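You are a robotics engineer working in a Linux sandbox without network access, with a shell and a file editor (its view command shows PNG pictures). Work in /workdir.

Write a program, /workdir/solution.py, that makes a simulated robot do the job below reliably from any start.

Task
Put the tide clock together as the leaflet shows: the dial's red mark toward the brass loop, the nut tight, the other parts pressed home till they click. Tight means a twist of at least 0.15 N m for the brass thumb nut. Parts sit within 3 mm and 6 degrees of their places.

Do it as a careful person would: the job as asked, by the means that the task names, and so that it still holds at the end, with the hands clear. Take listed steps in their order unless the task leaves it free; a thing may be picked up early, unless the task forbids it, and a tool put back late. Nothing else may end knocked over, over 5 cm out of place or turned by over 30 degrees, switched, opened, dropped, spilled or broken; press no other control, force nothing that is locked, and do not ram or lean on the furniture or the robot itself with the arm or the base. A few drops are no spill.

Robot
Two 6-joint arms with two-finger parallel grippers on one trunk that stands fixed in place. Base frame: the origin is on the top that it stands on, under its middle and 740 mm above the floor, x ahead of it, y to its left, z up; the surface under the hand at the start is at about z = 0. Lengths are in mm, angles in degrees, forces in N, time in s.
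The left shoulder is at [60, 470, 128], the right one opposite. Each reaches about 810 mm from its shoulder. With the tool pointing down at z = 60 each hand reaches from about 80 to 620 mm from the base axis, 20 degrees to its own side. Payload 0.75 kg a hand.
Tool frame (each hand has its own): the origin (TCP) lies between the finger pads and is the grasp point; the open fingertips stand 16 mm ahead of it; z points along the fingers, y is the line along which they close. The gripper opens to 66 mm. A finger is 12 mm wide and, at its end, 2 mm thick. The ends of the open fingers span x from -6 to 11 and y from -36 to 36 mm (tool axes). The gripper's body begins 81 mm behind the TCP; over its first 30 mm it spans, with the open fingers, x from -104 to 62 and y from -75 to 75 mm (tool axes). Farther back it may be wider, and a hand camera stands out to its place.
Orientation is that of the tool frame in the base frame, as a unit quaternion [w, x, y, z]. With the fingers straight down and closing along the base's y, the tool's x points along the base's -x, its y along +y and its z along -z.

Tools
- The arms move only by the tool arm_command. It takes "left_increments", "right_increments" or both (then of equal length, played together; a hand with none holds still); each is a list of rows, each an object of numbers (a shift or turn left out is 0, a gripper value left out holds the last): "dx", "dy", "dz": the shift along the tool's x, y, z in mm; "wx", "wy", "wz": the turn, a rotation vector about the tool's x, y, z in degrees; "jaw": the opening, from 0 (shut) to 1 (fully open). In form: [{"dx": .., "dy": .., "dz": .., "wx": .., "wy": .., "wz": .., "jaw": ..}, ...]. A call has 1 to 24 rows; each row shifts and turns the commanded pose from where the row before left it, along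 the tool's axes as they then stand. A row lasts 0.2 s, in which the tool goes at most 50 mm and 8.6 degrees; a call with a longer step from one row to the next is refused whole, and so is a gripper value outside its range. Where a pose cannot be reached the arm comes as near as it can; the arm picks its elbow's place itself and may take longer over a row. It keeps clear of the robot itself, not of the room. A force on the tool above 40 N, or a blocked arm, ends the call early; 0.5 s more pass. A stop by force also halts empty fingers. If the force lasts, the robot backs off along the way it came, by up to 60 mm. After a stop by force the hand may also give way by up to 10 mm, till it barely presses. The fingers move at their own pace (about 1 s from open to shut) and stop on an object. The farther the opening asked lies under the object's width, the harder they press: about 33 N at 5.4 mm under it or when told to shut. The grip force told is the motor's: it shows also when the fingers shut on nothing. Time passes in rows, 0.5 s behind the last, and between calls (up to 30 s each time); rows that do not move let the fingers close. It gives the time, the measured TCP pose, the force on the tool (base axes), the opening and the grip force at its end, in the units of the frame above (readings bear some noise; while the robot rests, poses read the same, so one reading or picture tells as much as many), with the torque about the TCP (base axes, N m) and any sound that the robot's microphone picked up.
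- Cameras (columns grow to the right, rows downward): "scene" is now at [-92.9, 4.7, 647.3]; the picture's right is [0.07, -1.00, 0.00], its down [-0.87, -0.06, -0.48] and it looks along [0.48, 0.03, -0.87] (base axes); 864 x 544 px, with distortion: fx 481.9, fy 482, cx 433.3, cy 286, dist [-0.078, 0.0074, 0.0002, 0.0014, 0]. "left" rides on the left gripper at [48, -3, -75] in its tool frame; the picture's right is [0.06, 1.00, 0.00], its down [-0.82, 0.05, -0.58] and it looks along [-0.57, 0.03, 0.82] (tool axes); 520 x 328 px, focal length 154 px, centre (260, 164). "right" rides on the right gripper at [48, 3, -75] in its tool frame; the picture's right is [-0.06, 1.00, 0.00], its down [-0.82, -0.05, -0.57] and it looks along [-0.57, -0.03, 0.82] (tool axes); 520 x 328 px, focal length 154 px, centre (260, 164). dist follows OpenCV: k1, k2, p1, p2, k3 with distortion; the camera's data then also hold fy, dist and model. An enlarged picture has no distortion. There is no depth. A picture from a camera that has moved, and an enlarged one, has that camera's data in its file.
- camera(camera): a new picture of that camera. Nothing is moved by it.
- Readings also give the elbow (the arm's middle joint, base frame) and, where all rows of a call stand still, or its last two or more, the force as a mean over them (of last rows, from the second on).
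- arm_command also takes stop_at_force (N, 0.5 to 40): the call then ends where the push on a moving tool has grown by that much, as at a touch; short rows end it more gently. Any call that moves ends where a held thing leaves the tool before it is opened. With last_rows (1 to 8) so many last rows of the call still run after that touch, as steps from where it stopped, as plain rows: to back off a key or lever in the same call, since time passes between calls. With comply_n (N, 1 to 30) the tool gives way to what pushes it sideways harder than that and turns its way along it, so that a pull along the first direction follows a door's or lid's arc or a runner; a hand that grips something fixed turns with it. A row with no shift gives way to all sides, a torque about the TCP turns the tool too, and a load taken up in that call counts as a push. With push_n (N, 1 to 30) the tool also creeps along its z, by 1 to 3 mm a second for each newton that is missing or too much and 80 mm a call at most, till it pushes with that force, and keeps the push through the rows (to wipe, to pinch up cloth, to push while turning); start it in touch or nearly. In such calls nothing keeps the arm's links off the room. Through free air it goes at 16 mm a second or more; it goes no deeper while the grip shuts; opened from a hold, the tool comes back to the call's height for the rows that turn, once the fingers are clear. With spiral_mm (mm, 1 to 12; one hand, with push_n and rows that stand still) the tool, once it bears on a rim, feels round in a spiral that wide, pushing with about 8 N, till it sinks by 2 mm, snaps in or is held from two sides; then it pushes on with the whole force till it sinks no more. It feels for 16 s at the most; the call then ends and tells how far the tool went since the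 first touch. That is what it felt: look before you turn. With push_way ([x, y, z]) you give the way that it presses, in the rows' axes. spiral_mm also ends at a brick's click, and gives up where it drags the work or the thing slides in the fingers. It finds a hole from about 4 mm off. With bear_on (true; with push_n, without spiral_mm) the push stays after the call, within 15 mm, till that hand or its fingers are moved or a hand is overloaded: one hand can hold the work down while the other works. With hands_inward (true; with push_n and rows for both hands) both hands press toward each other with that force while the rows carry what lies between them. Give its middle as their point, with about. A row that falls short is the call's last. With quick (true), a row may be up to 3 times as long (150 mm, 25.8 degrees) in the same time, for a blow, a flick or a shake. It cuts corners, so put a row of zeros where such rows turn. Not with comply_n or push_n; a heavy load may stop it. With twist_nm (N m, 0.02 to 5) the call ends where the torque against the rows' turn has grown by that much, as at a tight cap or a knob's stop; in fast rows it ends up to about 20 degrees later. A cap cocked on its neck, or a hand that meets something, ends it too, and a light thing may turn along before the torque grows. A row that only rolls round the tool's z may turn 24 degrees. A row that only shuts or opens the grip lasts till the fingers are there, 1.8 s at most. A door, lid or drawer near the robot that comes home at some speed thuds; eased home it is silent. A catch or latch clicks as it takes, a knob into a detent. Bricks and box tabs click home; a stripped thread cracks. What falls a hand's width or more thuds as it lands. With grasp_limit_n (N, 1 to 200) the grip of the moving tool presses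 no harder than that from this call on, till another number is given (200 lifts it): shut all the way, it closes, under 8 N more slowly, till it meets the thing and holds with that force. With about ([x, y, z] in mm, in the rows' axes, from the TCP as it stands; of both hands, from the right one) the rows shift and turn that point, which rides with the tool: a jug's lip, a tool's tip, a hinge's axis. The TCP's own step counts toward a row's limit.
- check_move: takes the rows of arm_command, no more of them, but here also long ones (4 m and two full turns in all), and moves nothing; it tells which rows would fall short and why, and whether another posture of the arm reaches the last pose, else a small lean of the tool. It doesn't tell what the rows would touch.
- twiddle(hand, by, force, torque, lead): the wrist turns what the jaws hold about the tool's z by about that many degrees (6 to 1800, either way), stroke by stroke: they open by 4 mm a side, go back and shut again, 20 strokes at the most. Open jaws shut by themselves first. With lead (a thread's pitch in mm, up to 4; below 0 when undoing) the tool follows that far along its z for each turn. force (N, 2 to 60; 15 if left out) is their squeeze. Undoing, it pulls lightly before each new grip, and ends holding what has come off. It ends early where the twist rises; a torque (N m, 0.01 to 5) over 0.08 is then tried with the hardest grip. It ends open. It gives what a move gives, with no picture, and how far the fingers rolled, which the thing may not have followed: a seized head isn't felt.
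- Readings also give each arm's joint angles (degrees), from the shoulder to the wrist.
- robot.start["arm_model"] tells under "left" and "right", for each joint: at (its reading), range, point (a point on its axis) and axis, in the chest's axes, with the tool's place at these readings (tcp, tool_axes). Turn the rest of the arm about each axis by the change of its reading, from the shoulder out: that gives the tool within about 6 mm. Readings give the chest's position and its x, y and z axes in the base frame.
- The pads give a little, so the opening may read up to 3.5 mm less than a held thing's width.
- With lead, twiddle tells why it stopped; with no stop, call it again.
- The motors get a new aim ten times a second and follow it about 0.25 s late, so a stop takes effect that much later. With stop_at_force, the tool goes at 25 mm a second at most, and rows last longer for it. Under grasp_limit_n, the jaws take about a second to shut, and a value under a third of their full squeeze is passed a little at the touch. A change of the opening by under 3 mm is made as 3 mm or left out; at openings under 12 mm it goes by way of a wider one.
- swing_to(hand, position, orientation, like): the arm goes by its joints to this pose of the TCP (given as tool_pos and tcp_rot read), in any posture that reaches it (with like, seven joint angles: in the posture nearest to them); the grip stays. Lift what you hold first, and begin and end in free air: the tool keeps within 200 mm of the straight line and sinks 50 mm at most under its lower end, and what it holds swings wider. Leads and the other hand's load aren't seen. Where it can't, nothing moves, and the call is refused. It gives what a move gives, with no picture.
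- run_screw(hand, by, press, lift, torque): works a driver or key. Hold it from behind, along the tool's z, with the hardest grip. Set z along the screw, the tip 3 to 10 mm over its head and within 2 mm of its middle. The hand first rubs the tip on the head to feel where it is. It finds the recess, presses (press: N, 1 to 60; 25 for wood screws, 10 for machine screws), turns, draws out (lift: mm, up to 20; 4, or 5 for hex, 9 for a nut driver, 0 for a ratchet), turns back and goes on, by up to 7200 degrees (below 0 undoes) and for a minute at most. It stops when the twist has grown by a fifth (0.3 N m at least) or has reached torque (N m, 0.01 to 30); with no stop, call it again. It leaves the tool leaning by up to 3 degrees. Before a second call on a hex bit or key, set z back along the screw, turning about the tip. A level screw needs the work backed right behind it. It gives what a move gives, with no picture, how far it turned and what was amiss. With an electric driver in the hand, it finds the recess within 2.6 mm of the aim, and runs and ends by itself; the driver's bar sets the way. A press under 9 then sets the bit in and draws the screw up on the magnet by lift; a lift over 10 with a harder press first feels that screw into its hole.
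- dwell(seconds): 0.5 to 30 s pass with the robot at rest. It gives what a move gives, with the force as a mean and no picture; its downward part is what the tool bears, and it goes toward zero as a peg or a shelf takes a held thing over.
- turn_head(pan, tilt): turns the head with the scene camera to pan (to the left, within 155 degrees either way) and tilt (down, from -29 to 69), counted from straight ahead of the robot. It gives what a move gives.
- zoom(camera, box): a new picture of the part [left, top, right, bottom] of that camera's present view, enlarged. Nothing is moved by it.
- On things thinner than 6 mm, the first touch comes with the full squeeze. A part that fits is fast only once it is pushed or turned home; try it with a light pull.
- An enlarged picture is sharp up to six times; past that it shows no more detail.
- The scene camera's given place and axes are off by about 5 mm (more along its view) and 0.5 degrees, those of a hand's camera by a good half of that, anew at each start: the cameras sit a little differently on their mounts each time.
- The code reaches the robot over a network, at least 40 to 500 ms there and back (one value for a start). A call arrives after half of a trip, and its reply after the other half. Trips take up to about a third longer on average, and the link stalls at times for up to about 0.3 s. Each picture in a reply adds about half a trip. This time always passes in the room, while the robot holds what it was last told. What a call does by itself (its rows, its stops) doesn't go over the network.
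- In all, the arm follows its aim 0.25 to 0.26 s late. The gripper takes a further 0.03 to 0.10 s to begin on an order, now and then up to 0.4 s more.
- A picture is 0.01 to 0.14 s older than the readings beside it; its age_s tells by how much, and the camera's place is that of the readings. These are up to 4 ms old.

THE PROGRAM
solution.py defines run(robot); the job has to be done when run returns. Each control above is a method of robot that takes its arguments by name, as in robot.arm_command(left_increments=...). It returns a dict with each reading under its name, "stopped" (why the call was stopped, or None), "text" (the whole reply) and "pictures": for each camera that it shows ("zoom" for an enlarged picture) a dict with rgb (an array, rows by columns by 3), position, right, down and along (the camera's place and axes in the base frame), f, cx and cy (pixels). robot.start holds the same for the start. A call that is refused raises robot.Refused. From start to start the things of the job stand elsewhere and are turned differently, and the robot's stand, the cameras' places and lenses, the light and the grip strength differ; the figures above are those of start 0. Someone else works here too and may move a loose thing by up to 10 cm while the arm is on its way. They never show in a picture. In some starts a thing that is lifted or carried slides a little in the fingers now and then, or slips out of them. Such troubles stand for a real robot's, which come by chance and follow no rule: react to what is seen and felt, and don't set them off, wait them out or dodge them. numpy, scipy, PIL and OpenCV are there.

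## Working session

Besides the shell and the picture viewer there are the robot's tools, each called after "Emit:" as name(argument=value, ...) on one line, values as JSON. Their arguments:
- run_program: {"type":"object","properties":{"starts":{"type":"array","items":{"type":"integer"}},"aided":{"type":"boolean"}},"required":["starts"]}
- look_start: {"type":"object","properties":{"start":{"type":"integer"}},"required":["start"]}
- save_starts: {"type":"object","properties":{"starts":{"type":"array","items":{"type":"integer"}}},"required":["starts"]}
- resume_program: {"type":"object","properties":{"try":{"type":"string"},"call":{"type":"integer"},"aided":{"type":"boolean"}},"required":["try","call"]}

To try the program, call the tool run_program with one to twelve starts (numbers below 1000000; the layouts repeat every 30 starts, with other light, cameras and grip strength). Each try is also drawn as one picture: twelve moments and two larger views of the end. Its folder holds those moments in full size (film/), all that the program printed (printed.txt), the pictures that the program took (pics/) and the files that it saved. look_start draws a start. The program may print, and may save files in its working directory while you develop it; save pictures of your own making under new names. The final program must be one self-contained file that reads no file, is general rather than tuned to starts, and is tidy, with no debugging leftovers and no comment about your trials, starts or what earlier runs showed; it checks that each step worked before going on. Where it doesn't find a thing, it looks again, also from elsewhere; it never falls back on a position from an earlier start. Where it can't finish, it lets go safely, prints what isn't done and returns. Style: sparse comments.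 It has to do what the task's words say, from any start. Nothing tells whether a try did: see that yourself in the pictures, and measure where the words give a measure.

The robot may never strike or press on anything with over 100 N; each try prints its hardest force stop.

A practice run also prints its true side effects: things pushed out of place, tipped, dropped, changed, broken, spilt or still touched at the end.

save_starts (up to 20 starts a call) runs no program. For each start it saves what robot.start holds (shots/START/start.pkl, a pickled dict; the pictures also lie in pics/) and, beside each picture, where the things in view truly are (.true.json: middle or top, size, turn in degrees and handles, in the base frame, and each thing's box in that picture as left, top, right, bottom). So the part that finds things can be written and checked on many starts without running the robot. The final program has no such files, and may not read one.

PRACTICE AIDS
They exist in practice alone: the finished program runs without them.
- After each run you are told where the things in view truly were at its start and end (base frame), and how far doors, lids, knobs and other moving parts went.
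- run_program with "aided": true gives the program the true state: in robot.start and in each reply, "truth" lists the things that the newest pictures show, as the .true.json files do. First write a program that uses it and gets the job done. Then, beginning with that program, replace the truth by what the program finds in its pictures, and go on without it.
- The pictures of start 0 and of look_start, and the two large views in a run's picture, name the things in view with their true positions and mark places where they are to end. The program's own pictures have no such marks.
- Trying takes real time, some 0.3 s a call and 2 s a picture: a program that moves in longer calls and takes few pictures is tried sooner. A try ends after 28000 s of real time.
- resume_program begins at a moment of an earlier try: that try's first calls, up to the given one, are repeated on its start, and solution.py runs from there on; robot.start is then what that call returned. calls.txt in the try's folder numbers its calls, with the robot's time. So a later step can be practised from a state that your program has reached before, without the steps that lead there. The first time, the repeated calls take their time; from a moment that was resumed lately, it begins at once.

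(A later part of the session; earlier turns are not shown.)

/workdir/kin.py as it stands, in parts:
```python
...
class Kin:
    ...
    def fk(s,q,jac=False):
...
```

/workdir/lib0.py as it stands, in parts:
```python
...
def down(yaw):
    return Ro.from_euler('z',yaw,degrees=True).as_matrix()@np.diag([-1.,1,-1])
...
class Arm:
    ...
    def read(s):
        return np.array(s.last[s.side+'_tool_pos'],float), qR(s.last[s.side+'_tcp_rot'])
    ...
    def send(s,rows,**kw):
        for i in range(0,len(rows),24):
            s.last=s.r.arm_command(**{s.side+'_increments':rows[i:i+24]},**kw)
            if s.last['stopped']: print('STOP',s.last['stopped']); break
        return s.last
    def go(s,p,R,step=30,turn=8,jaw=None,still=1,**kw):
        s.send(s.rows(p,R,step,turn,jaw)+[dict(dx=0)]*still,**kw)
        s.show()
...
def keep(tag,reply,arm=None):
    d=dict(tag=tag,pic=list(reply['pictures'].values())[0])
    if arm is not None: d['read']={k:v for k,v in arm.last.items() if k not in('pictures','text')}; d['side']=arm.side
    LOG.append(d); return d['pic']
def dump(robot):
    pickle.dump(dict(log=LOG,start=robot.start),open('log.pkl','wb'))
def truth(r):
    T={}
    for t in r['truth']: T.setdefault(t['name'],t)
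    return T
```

```bash
cd /workdir; python3 -c "import matplotlib; print(matplotlib.__version__)"; cat > plot.py <<'EOF'
import numpy as np, cv2
COL=[(200,0,0),(0,140,0),(0,0,220),(0,140,200),(160,0,160),(90,90,90)]
def panel(series,title='',W=600,H=240):
    im=np.full((H,W,3),255,np.uint8)
    xs=np.concatenate([np.asarray(s[0],float) for s in series]); ys=np.concatenate([np.asarray(s[1],float) for s in series])
    x0,x1,y0,y1=xs.min(),xs.max(),ys.min(),ys.max(); x1+=1e-9;y1+=1e-9
    f=lambda x,y:(int(45+(x-x0)/(x1-x0)*(W-55)),int(H-20-(y-y0)/(y1-y0)*(H-35)))
    for v in np.linspace(y0,y1,5):
        cv2.line(im,f(x0,v),f(x1,v),(230,230,230)); cv2.putText(im,'%.2f'%v,(0,f(x0,v)[1]+4),0,0.38,(0,0,0))
    for v in np.linspace(x0,x1,6): cv2.putText(im,'%.1f'%v,(f(v,y0)[0]-20,H-4),0,0.38,(0,0,0))
    if y0<0<y1: cv2.line(im,f(x0,0),f(x1,0),(150,150,150))
    for k,s in enumerate(series):
        P=[f(x,y) for x,y in zip(s[0],s[1])]
        for a,b in zip(P,P[1:]): cv2.line(im,a,b,COL[k%6],1,cv2.LINE_AA)
        for a in P: cv2.circle(im,a,2,COL[k%6],-1)
    cv2.putText(im,title,(50,12),0,0.45,(0,0,0)); return im
def grid(ps,cols,out):
    while len(ps)%cols: ps.append(np.full_like(ps[0],255))
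    cv2.imwrite(out,np.vstack([np.hstack(ps[i:i+cols]) for i in range(0,len(ps),cols)]))
EOF
python3 - <<'EOF'
import pickle,numpy as np
from plot import *
ps=[]
for j in range(6):
  for s in (0,1):
    D=pickle.load(open(f'runs/006_start{s}/log.pkl','rb'))
    qc=np.degrees([d['qc'] for d in D]);qm=np.degrees([d['qm'] for d in D]); n=len(D)//2
    q0=np.r_[[qc[0]]*n,[qc[n]]*n]
    i=np.arange(len(D))
    ps.append(panel([(i,(qc-q0)[:,j]/3),(i,(qm-qc)[:,j])],f'start{s} joint{j}',800,170))
grid(ps,2,'v/a.png')
print([d['tag'][:2] for d in D[:n]])
EOF
```

```text
['ar', 'tr', 'tr', 'tr', 'tr', 'tr', 'tr', 'tr', 'tr', 'tr', 'tr', 'tr', 'tr', 'tr', 'tr', 'tr', 'tr', 'tr', 'tr', 'tr', 'tr', 'tr', 'tr', 'tr', 'tr', 'dw', 'dw', 'dw', 'dw', 'dw', 'bi', 'dw', 'bi', 'dw', 'bi', 'dw', 'bi', 'dw', 'bi', 'dw', 'bi', 'dw', 'bi', 'dw', 'bi', 'dw', 'bi', 'di', 'bi', 'di']Traceback (most recent call last):
  File "<string>", line 1, in <module>
    import matplotlib; print(matplotlib.__version__)
    ^^^^^^^^^^^^^^^^^
ModuleNotFoundError: No module named 'matplotlib'
```

View /workdir/v/a.png

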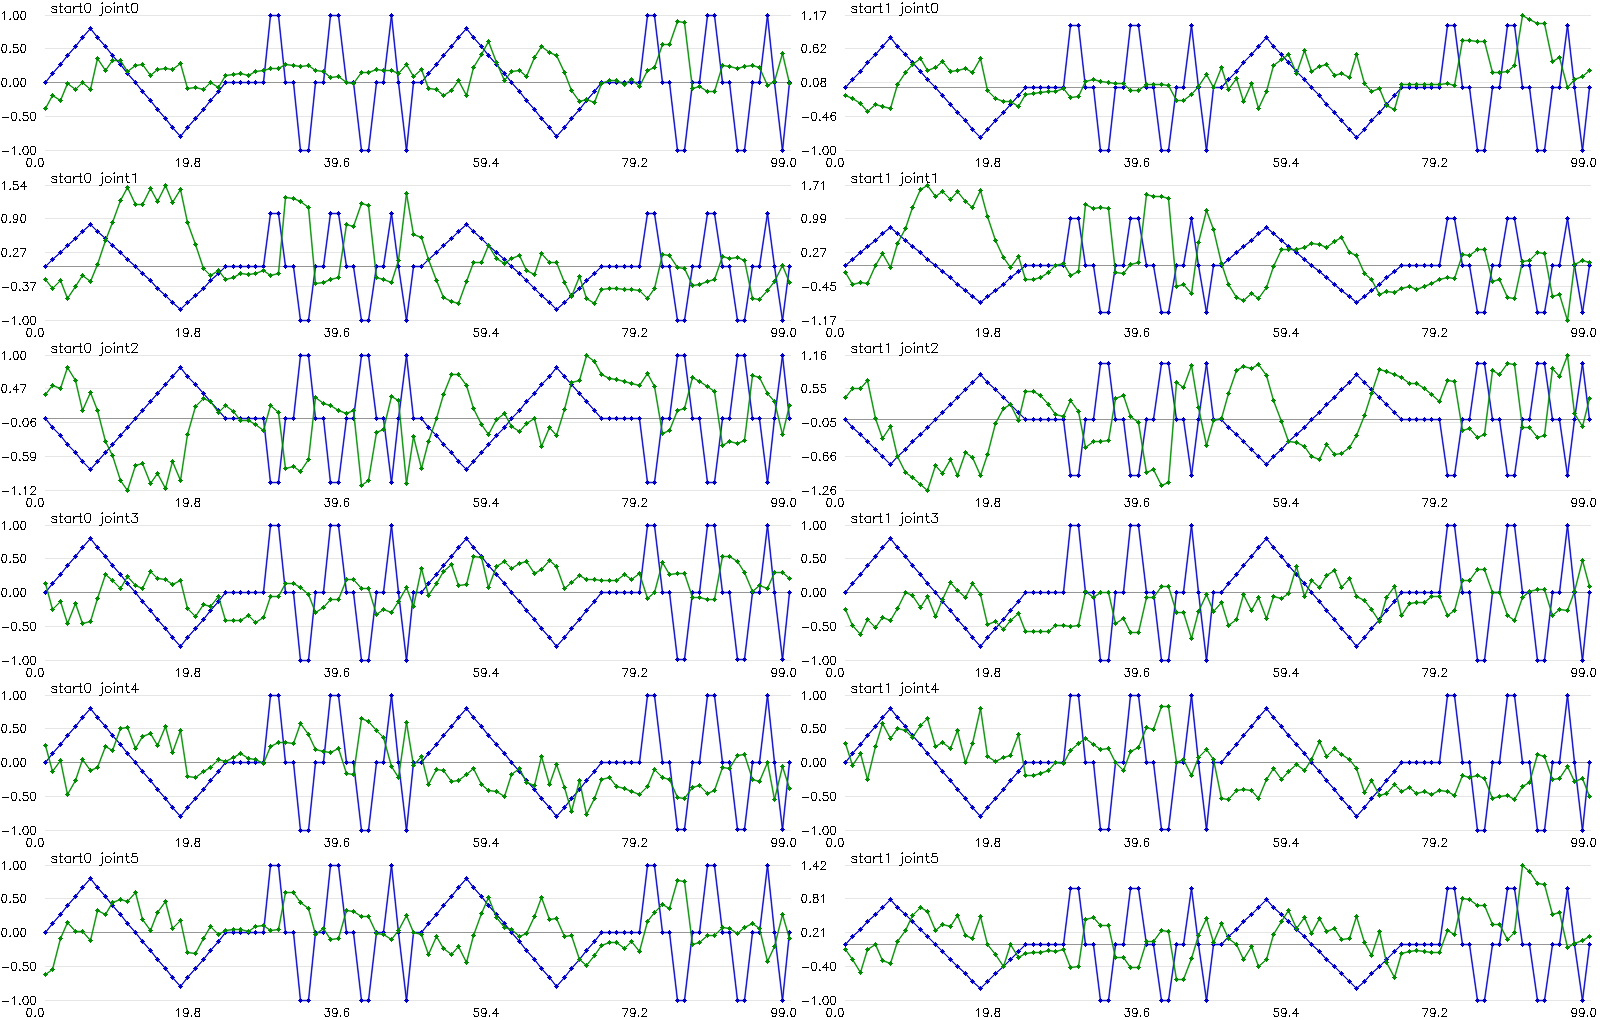

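```bash
cd /workdir; python3 - <<'EOF'
import pickle,numpy as np
from plot import *
from kin import *
np.set_printoptions(precision=2,suppress=True,linewidth=160)
K=Kin(pickle.load(open('shots/0/start.pkl','rb')),'left')
ps=[]
S={}
for s in (0,1):
    D=pickle.load(open(f'runs/006_start{s}/log.pkl','rb'))
    qc=np.array([d['qc'] for d in D]);qm=np.array([d['qm'] for d in D])
    tau=np.array([K.fk(d['qm'],True)[2].T@np.r_[np.array(d['F'])/1000,d['T']] for d in D])
    S[s]=(qc,qm,tau,D)
    for j in range(6):
        for sl in (slice(0,50),slice(50,100)):
            e=(qm-qc)[sl,j]; A=np.c_[e,np.ones(len(e))]; c=np.linalg.lstsq(A,tau[sl,j],rcond=None)[0]
            print(s,j,c,(tau[sl,j]-A@c).std().round(3),tau[sl,j].min().round(2),tau[sl,j].max().round(2))
for j in range(6):
  for s in (0,1):
    qc,qm,tau,D=S[s]; i=np.arange(len(D))
    ps.append(panel([(i,tau[:,j]/[2,3,3,.3,.7,.2][j]),(i,np.degrees(qm-qc)[:,j])],f'start{s} joint{j}',800,170))
grid(ps,2,'v/a.png')
EOF
```

```text
0 0 [23.19 -0.03] 0.209 -0.64 0.55
0 0 [ 5.94 -0.03] 0.136 -0.35 0.29
0 1 [-23.58   0.34] 0.275 -0.69 0.88
0 1 [-22.99   0.  ] 0.158 -0.4 0.44
0 2 [114.34   0.53] 0.755 -1.76 1.9
0 2 [96.42 -0.35] 0.408 -1.2 1.18
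0 3 [12.68  0.01] 0.081 -0.26 0.25
0 3 [18.13 -0.1 ] 0.109 -0.26 0.27
0 4 [-93.7    0.28] 0.864 -1.4 1.26
0 4 [-24.54  -0.17] 0.389 -0.77 0.55
0 5 [ 4.61 -0.01] 0.029 -0.07 0.07
0 5 [ 3.27 -0.  ] 0.032 -0.07 0.08
1 0 [17.   -0.03] 0.212 -0.51 0.41
1 0 [10.97 -0.04] 0.15 -0.32 0.42
1 1 [-24.48   0.34] 0.273 -0.62 1.19
1 1 [-25.19   0.  ] 0.143 -0.49 0.44
1 2 [99.27  0.4 ] 0.674 -1.77 1.79
1 2 [94.18 -0.38] 0.312 -1.46 1.41
1 3 [15.59  0.05] 0.091 -0.24 0.24
1 3 [30.87  0.03] 0.122 -0.34 0.33
1 4 [-97.63   0.36] 0.785 -1.28 1.38
1 4 [-72.    -0.35] 0.373 -0.7 0.58
1 5 [ 6.52 -0.01] 0.031 -0.08 0.08
1 5 [ 3.64 -0.01] 0.037 -0.09 0.11
```

View /workdir/v/a.png

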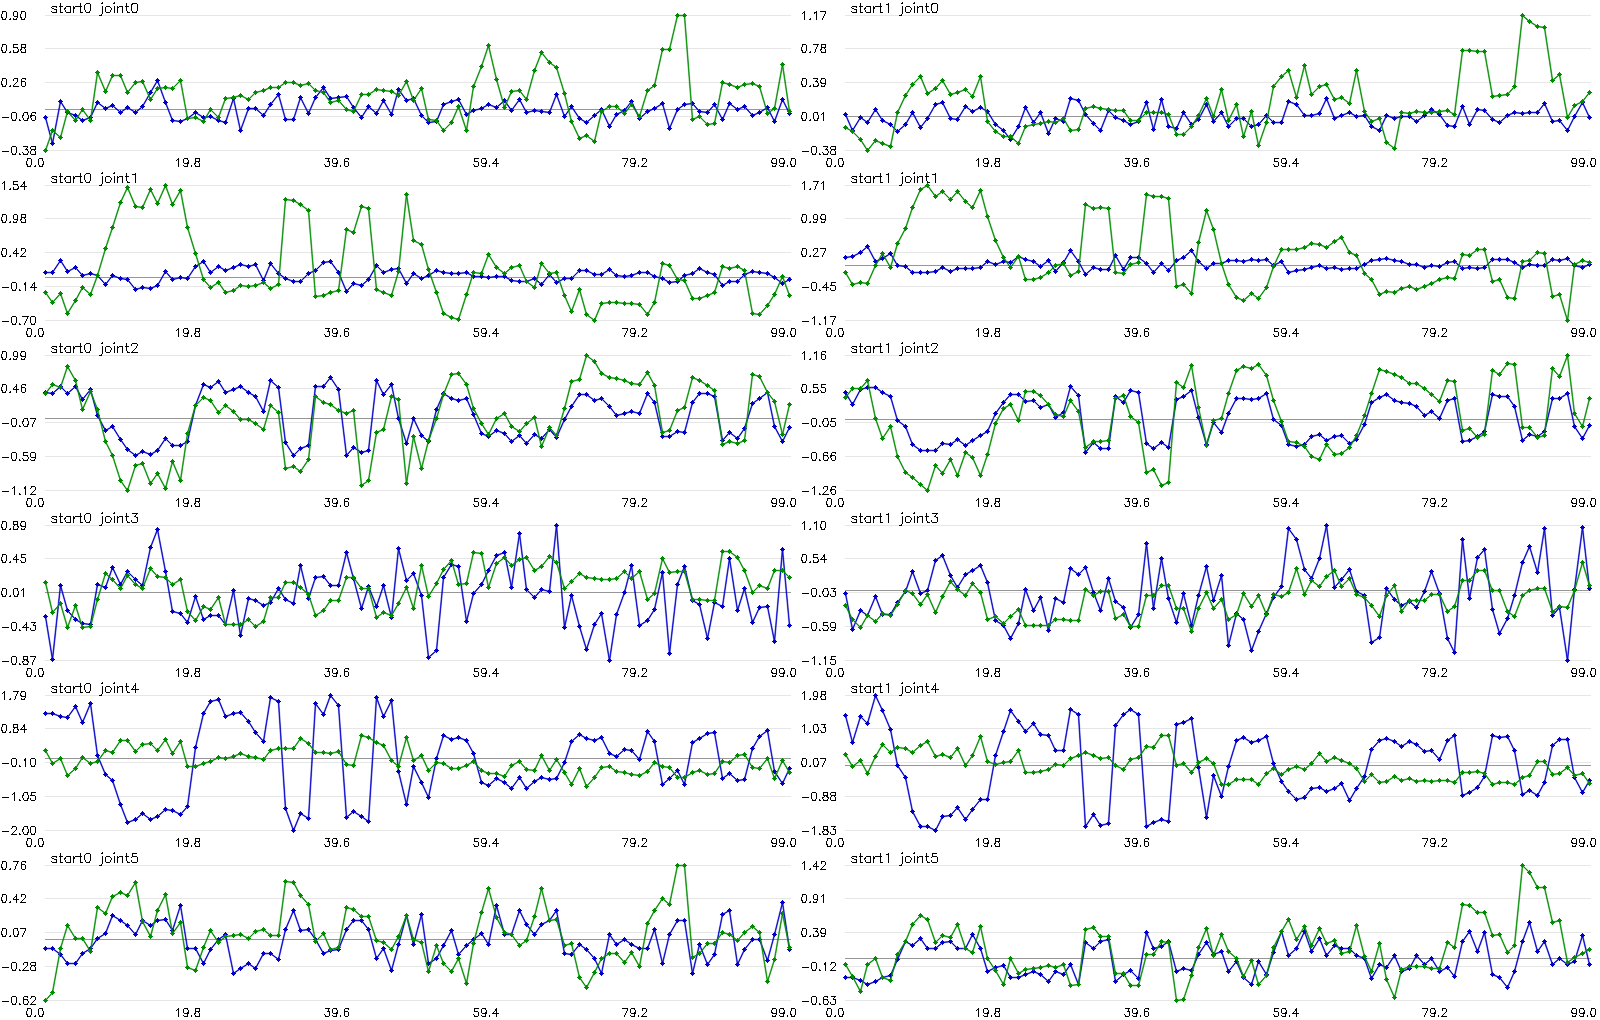

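```bash
cd /workdir; cat > e3.py <<'EOF'
def run(robot):
    L=Arm(robot,'left'); K=Kin(robot.start,'left')
    out=[]
    def rec(tag):
        p,R=L.read()
        out.append(dict(tag=tag,t=L.last['time_s'],pc=L.p.copy(),Rc=L.R.copy(),p=p,R=R,F=L.last['left_force'],T=L.last['left_ft_torque']))
    L.go((356,64,130),down(0)); rec('arr')
    for n,d in [(1,0.01),(1,0.1),(1,0.3),(1,1),(1,3),(8,0.01),(8,0.3)]:
        for k in range(12):
            rows=[]
            for i in range(n): rows+=L.rows(L.p+np.array([0.8,0.6,0])*d*(-1)**(k+i),L.R)
            L.send(rows); rec((n,d))
    for k in range(20):
        L.send(L.rows(L.p+np.array([0.8,0.6,0])*0.4,L.R)); rec('ramp')
    for k in range(30):
        L.send(L.rows(L.p+np.array([0,0,-1]),L.R)); rec('down')
    for k in range(12):
        L.send(L.rows(L.p+np.array([0,0,-4]),L.R,step=1)); rec('down4')
    pickle.dump(out,open('log.pkl','wb'))
EOF
cat lib0.py kin.py e3.py > solution.py
```

```text
(no output)
```

Emit:
run_program(starts=[0])

```text
start 0: the program ran to its end; ended at 177 s after 147 calls; force stops 0; side effects: none; picture: runs/007_start0/film.png
truly, at the start (base frame, mm): tide clock case middle [371.0, 64.0, 21.0], turned -87.0 degrees; tide dial middle [378.0, 294.0, 6.0], turned -119.0 degrees; clock cell middle [201.0, 32.0, 7.0], turned 15.0 degrees; clock movement middle [200.0, 293.0, 23.0], turned 37.0 degrees; brass thumb nut middle [216.0, 166.0, 4.0], turned -1.0 degrees; red clock hand middle [118.0, -179.0, 6.0], turned -65.0 degrees; blue clock rim middle [376.0, -156.0, 9.0], turned -80.0 degrees; cell cradle middle [205.0, -65.0, 7.0], turned -90.0 degrees; green hopper middle [405.0, -325.0, 25.0], turned -90.0 degrees; white sleeve middle [310.0, -340.0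, 11.0], turned -90.0 degrees; leaflet middle [589.0, 70.0, 133.0], turned -90.0 degrees; grounds tray middle [210.0, -359.0, 19.0], turned -180.0 degrees; cone burr middle [320.0, -420.0, 13.0], turned -90.0 degrees; ring burr middle [410.0, -420.0, 10.0], turned -90.0 degrees
truly, at the end (base frame, mm): tide clock case middle [371.0, 64.0, 21.0], turned -87.0 degrees; tide dial middle [378.0, 294.0, 6.0], turned -119.0 degrees; clock cell middle [201.0, 32.0, 7.0], turned 15.0 degrees; clock movement middle [200.0, 293.0, 23.0], turned 37.0 degrees; brass thumb nut middle [216.0, 166.0, 4.0], turned -1.0 degrees; red clock hand middle [118.0, -179.0, 6.0], turned -65.0 degrees; blue clock rim middle [376.0, -156.0, 9.0], turned -80.0 degrees; cell cradle middle [205.0, -65.0, 7.0], turned -90.0 degrees; leaflet middle [589.0, 70.0, 133.0], turned -90.0 degrees; green hopper middle [405.0, -325.0, 25.0], turned -90.0 degrees; white sleeve middle [310.0, -340.0, 11.0], turned -90.0 degrees; grounds tray middle [210.0, -359.0, 19.0], turned -180.0 degrees; cone burr middle [320.0, -420.0, 13.0], turned -90.0 degrees; ring burr middle [410.0, -420.0, 10.0], turned -90.0 degrees
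 left t 1.9 cmd [356.  64. 130.] err [0.9 3.6 0.1] [ 0.2  0.3 -0.2] F [-2.4, 3.8, -0.6] T [0.01, -0.02, -0.02] w 66.0 0.0 q [53.5, 30.4, 0.0, 64.8, 0.2, 85.3, 53.2]
```

```bash
cd /workdir; python3 - <<'EOF'
import pickle,numpy as np
from plot import *
from kin import *
D=pickle.load(open('runs/007_start0/log.pkl','rb'))
u=np.array([[0.8,0.6,0],[0.6,-0.8,0],[0,0,1]])
p=np.array([d['p'] for d in D]);pc=np.array([d['pc'] for d in D]); i=np.arange(len(D))
F=np.array([d['F'] for d in D])@u.T
e=(p-pc)@u.T; a=(p-p[0])@u.T; r=np.array([Ro.from_matrix(d['R']@d['Rc'].T).as_rotvec(degrees=True) for d in D])@u.T
a[:,2]=e[:,2]
grid([panel([(i,a[:,k]) for k in range(3)],'pos tang/rad/errz',1500,300),panel([(i,e[:,k]) for k in range(3)],'err',1500,300),panel([(i,r[:,k]) for k in range(3)],'rot',1500,180),panel([(i,F[:,k]) for k in range(3)],'F',1500,180)],1,'v/a.png')
EOF
```

```text
(no output)
```

View /workdir/v/a.png

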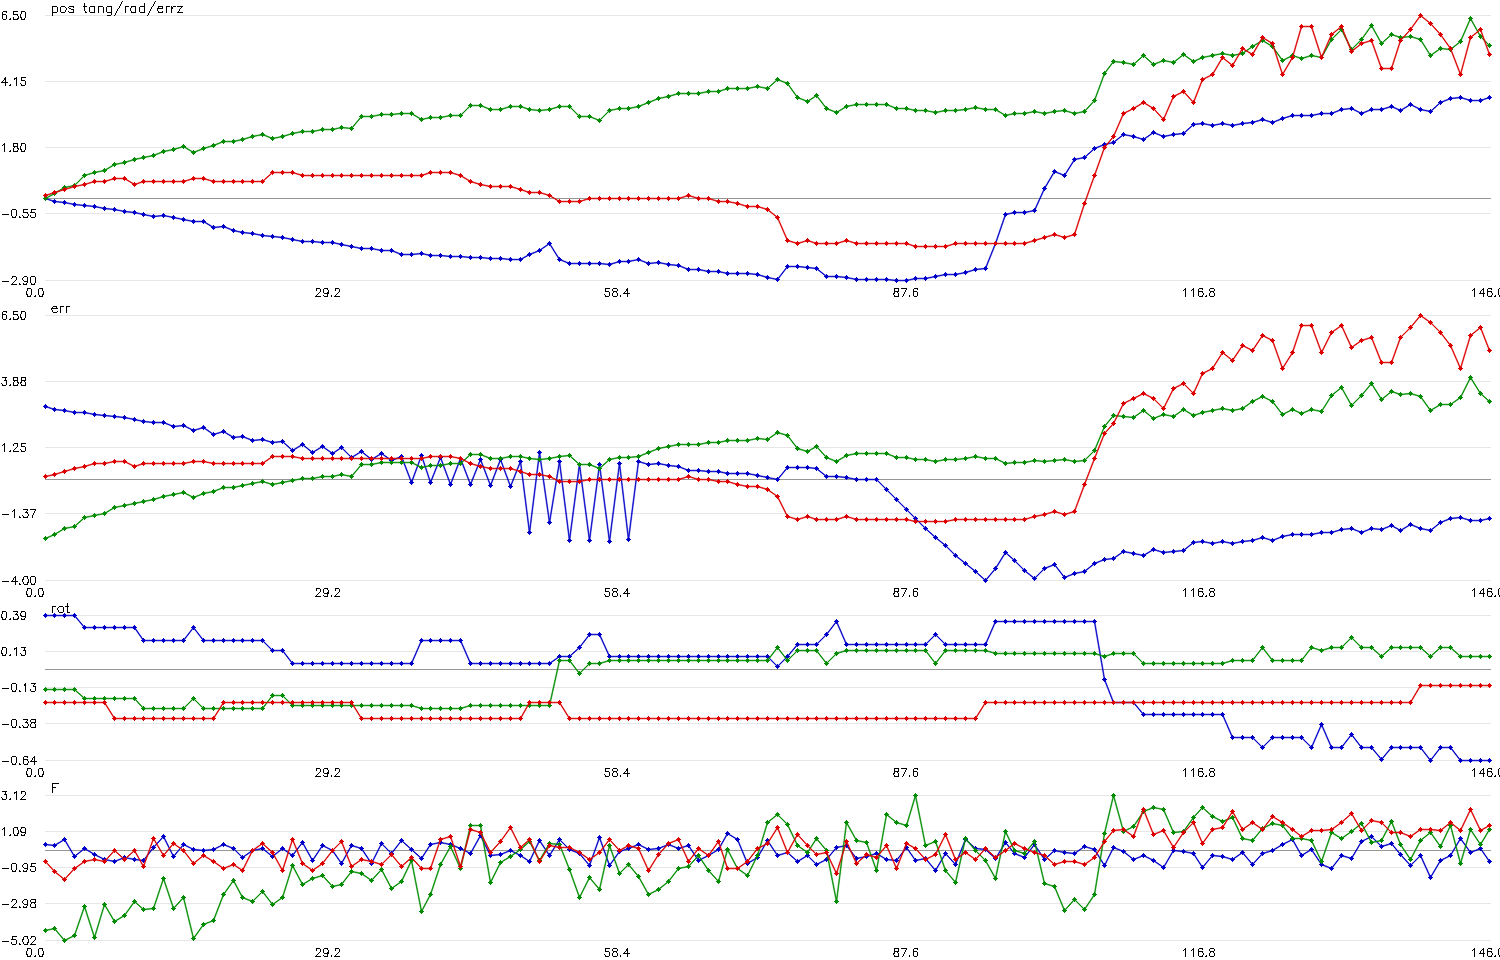

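```bash
cd /workdir
cat > e4.py <<'EOF'
def proj(p,P):
    d=np.array(P)-p['position']; z=d@p['along']
    return np.array([p['cx']+p['f']*(d@p['right'])/z, p['cy']+p['f']*(d@p['down'])/z]),z
def zoom(robot,cam,full,P,size,tag,arm):
    (u,v),z=proj(full,P); H,W=full['rgb'].shape[:2]
    h=max(full['f']*size/z,H/8); w=h*W/H
    u=np.clip(u,w/2,W-w/2); v=np.clip(v,h/2,H-h/2)
    return keep(tag,robot.zoom(camera=cam,box=[float(x) for x in (u-w/2,v-h/2,u+w/2,v+h/2)]),arm)
def run(robot):
    T=truth(robot.start)
    L=Arm(robot,'left'); Rr=Arm(robot,'right')
    Rr.go([200,-300,280],down(0)); L.go([260,360,280],down(0))
    full=keep('scene',robot.camera(camera='scene'))
    c=np.array([356,63.2,10])
    for tag,P,s in [('case',c+[0,0,15],190),('holder',c+[45,0,0],70),('brack',c,80),('loop',c+[95,0,25],60),('dial',[378,294,3],150),('hub',[378,294,5],50),('cell',[201,32,7],70),('mov',[200,293,20],90),('nut',[216,166,4],50),('hand',[118,-179,4],100),('rim',[376,-156,9],190)]:
        zoom(robot,'scene',full,P,s,'s_'+tag,None)
    for tag,A,P,s,zz in [('dial',L,[378,294,3],170,110),('mov',L,[200,293,20],100,90),('nut',L,[216,166,4],70,50),('cell',L,[201,32,7],90,50),('holder',L,c+[48,0,0],90,70),('hand',Rr,[118,-179,4],110,50),('rim',Rr,[376,-156,9],200,110)]:
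        if tag=='hand': L.go([260,360,200],down(0))
        A.go([A.p[0],A.p[1],max(A.p[2],130)],A.R)
        for yaw in ([0,-70,70] if tag!='holder' else [70,0,-80,-160]):
            R=down(yaw); p=np.array([P[0],P[1],zz])+R[:,0]*15
            if yaw==0 or (tag=='holder' and yaw==70): A.go([p[0],p[1],A.p[2]],R)
            A.go(p,R,still=2)
            full=keep(tag+'_full',robot.camera(camera=A.side),A)
            zoom(robot,A.side,full,P,s,tag,A)
        if tag=='holder': A.go([A.p[0],A.p[1],130],down(-80))
    L.go([230,150,120],down(0)); Rr.go([200,-200,120],down(0))
    for A in (L,Rr):
        for j in (1,0.5,0.15):
            A.go(A.p,A.R,jaw=j,still=3)
            keep('jaw_full',robot.camera(camera=A.side),A)
            keep('jaw',robot.zoom(camera=A.side,box=[173,90,347,200]),A)
    full=robot.camera(camera='scene')['pictures']['scene']
    L.go(L.p,L.R,jaw=0.6,still=3)
    for yaw in (0,45,90):
        L.go(L.p,down(yaw),still=2)
        zoom(robot,'scene',full,L.p+[0,0,25],130,'s_fing',L)
    dump(robot)
EOF
cat lib0.py kin.py e4.py > solution.py
```

```text
(no output)
```

Emit:
run_program(starts=[0], aided=true)

```text
start 0: the program ran to its end; ended at 153 s after 125 calls; force stops 0; side effects: none; picture: runs/008_start0/film.png
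truly, at the start (base frame, mm): tide clock case middle [371.0, 64.0, 21.0], turned -87.0 degrees; tide dial middle [378.0, 294.0, 6.0], turned -119.0 degrees; clock cell middle [201.0, 32.0, 7.0], turned 15.0 degrees; clock movement middle [200.0, 293.0, 23.0], turned 37.0 degrees; brass thumb nut middle [216.0, 166.0, 4.0], turned -1.0 degrees; red clock hand middle [118.0, -179.0, 6.0], turned -65.0 degrees; blue clock rim middle [376.0, -156.0, 9.0], turned -80.0 degrees; cell cradle middle [205.0, -65.0, 7.0], turned -90.0 degrees; green hopper middle [405.0, -325.0, 25.0], turned -90.0 degrees; white sleeve middle [310.0, -340.0, 11.0], turned -90.0 degrees; leaflet middle [589.0, 70.0, 133.0], turned -90.0 degrees; grounds tray middle [210.0, -359.0, 19.0], turned -180.0 degrees; cone burr middle [320.0, -420.0, 13.0], turned -90.0 degrees; ring burr middle [410.0, -420.0, 10.0], turned -90.0 degrees
truly, at the end (base frame, mm): tide clock case middle [371.0, 64.0, 21.0], turned -87.0 degrees; tide dial middle [378.0, 294.0, 6.0], turned -119.0 degrees; clock cell middle [201.0, 32.0, 7.0], turned 15.0 degrees; clock movement middle [200.0, 293.0, 23.0], turned 37.0 degrees; brass thumb nut middle [216.0, 166.0, 4.0], turned -1.0 degrees; red clock hand middle [118.0, -179.0, 6.0], turned -65.0 degrees; blue clock rim middle [376.0, -156.0, 9.0], turned -80.0 degrees; cell cradle middle [205.0, -65.0, 7.0], turned -90.0 degrees; grounds tray middle [210.0, -359.0, 19.0], turned -180.0 degrees; white sleeve middle [310.0, -340.0, 11.0], turned -90.0 degrees; green hopper middle [405.0, -325.0, 25.0], turned -90.0 degrees; cone burr middle [320.0, -420.0, 13.0], turned -90.0 degrees; leaflet middle [589.0, 70.0, 133.0], turned -90.0 degrees; table mill box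 middle [370.0, -540.0, 95.0], turned -90.0 degrees
.5  0.5] F [0.4, 1.7, 0.9] T [-0.03, 0.06, 0.06] w 66.0 0.1 q [46.3, 16.9, 0.0, 88.6, 0.1, 73.7, 45.7]
 right t 118.2 cmd [ 370.9 -141.9  110. ] err [-0.1 -2.4  0.9] [0.2 0.  0.1] F [-2.1, -3.5, -0.9] T [-0.06, -0.02, 0.0] w 66.0 0.1 q [46.3, 20.3, 0.0, 84.7, 0.1, 74.9, 116.2]
 right t 123.6 cmd [ 370.9 -170.1  110. ] err [-1.   4.1 -4.2] [-0.3  0.6 -0.4] F [2.5, 3.9, 0.5] T [0.03, 0.06, -0.01] w 66.0 0.1 q [44.3, 18.1, 0.0, 89.1, 0.3, 73.5, -25.5]
 left t 126.7 cmd [230. 150. 120.] err [-4.3  4.7 -1.6] [ 0.2 -0.2 -0.2] F [-1.5, 2.7, 0.1] T [0.03, 0.06, -0.02] w 66.0 0.1 q [62.4, 3.2, 0.0, 107.5, -0.2, 69.4, 62.3]
 right t 129.4 cmd [ 200. -200.  120.] err [2.3 1.1 0.4] [ 0.  -0.2  0.1] F [2.5, 2.5, -0.3] T [-0.01, -0.07, 0.02] w 66.0 0.1 q [62.4, -6.0, 0.0, 118.0, -0.1, 67.9, 62.2]
 left t 130.9 cmd [230. 150. 120.] err [-3.7  3.7 -1.4] [ 0.2 -0.2 -0.2] F [-0.2, 2.6, -0.1] T [0.0, 0.04, -0.01] w 66.0 0.0 q [62.4, 3.3, 0.0, 107.4, -0.3, 69.4, 62.3]
 left t 133.5 cmd [230. 150. 120.] err [-3.8  3.3 -1.2] [ 0.1 -0.3 -0.2] F [-0.7, 2.3, -0.6] T [-0.02, 0.03, -0.04] w 33.0 0.0 q [62.4, 3.3, 0.0, 107.3, -0.3, 69.4, 62.3]
 left t 136.0 cmd [230. 150. 120.] err [-3.7  3.  -1. ] [ 0.1 -0.3 -0.2] F [-1.1, 2.7, 0.5] T [0.01, -0.02, -0.01] w 9.9 0.1 q [62.4, 3.3, 0.0, 107.2, -0.3, 69.4, 62.3]
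 right t 138.2 cmd [ 200. -200.  120.] err [1.6 0.4 0.3] [ 0.  -0.1  0.1] F [2.2, 2.0, 0.6] T [0.0, -0.02, 0.06] w 66.0 0.1 q [62.4, -6.2, 0.0, 118.2, -0.1, 67.9, 62.3]
 right t 140.7 cmd [ 200. -200.  120.] err [1.6 0.1 0.3] [-0.1 -0.3  0.1] F [1.8, 1.5, -0.5] T [0.01, 0.04, 0.01] w 33.0 0.0 q [62.5, -6.2, 0.0, 118.3, -0.3, 67.9, 62.5]
 right t 143.2 cmd [ 200. -200.  120.] err [ 1.1 -0.3  0.4] [-0.2 -0.2  0.1] F [0.7, 1.2, -1.4] T [0.03, -0.07, 0.06] w 9.9 0.1 q [62.6, -6.2, 0.0, 118.3, -0.2, 68.0, 62.5]
 left t 146.1 cmd [230. 150. 120.] err [-3.2  2.3 -0.4] [ 0.1 -0.5 -0.2] F [-0.3, 0.6, 0.2] T [-0.01, 0.02, 0.0] w 39.9 0.1 q [62.5, 3.4, 0.0, 107.0, -0.4, 69.4, 62.3]
 left t 147.4 cmd [230. 150. 120.] err [-3.2  2.2 -0.4] [ 0.1 -0.5 -0.2] F [-1.0, 0.8, -0.5] T [-0.06, 0.01, -0.01] w 39.9 0.2 q [62.5, 3.4, 0.0, 107.0, -0.4, 69.5, 62.3]
 left t 150.1 cmd [230. 150. 120.] err [-1.7  2.1 -0.7] [ 0.1 -0.3 -0.3] F [-1.9, 2.4, -1.3] T [-0.01, -0.01, -0.04] w 39.9 0.0 q [62.3, 3.6, 0.0, 106.7, -0.3, 69.7, 106.9]
 left t 152.7 cmd [230. 150. 120.] err [-0.2  1.7 -0.4] [-0.1 -0.4 -0.6] F [-2.2, 2.0, -0.6] T [-0.02, -0.02, -0.03] w 39.9 0.0 q [62.1, 3.7, 0.0, 106.6, -0.3, 69.4, 151.6]
```

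```bash
cd /workdir; cat > dv.py <<'EOF'
import pickle, numpy as np, cv2
np.set_printoptions(precision=2,suppress=True,linewidth=170)
def load(run):
    return pickle.load(open(f'/workdir/runs/{run}/log.pkl','rb'))
def tags(D,tag): return [e for e in D['log'] if e['tag']==tag]
def sheet(ims,cols,out='v/a.png',w=None):
    H,W=ims[0].shape[:2]
    if w: H=int(H*w/W); W=w
    o=np.zeros((H*((len(ims)+cols-1)//cols),W*cols,3),np.uint8)
    for i,im in enumerate(ims):
        s=min(W/im.shape[1],H/im.shape[0]); im=cv2.resize(im,None,fx=s,fy=s,interpolation=cv2.INTER_AREA if s<1 else cv2.INTER_CUBIC)[:H,:W]
        o[(i//cols)*H:(i//cols)*H+im.shape[0],(i%cols)*W:(i%cols)*W+im.shape[1]]=im
    cv2.imwrite('/workdir/'+out,o[...,::-1])
EOF
python3 - <<'EOF'
from dv import *
D=load('008_start0')
sheet([tags(D,t)[0]['pic']['rgb'] for t in ['s_holder','s_brack','s_loop','s_hub']]+[e['pic']['rgb'] for e in tags(D,'s_fing')[::2]],2)
sheet([e['pic']['rgb'] for t in ['holder','mov','nut','cell','hand'] for e in tags(D,t)],4,'v/b.png',480)
EOF
```

```text
(no output)
```

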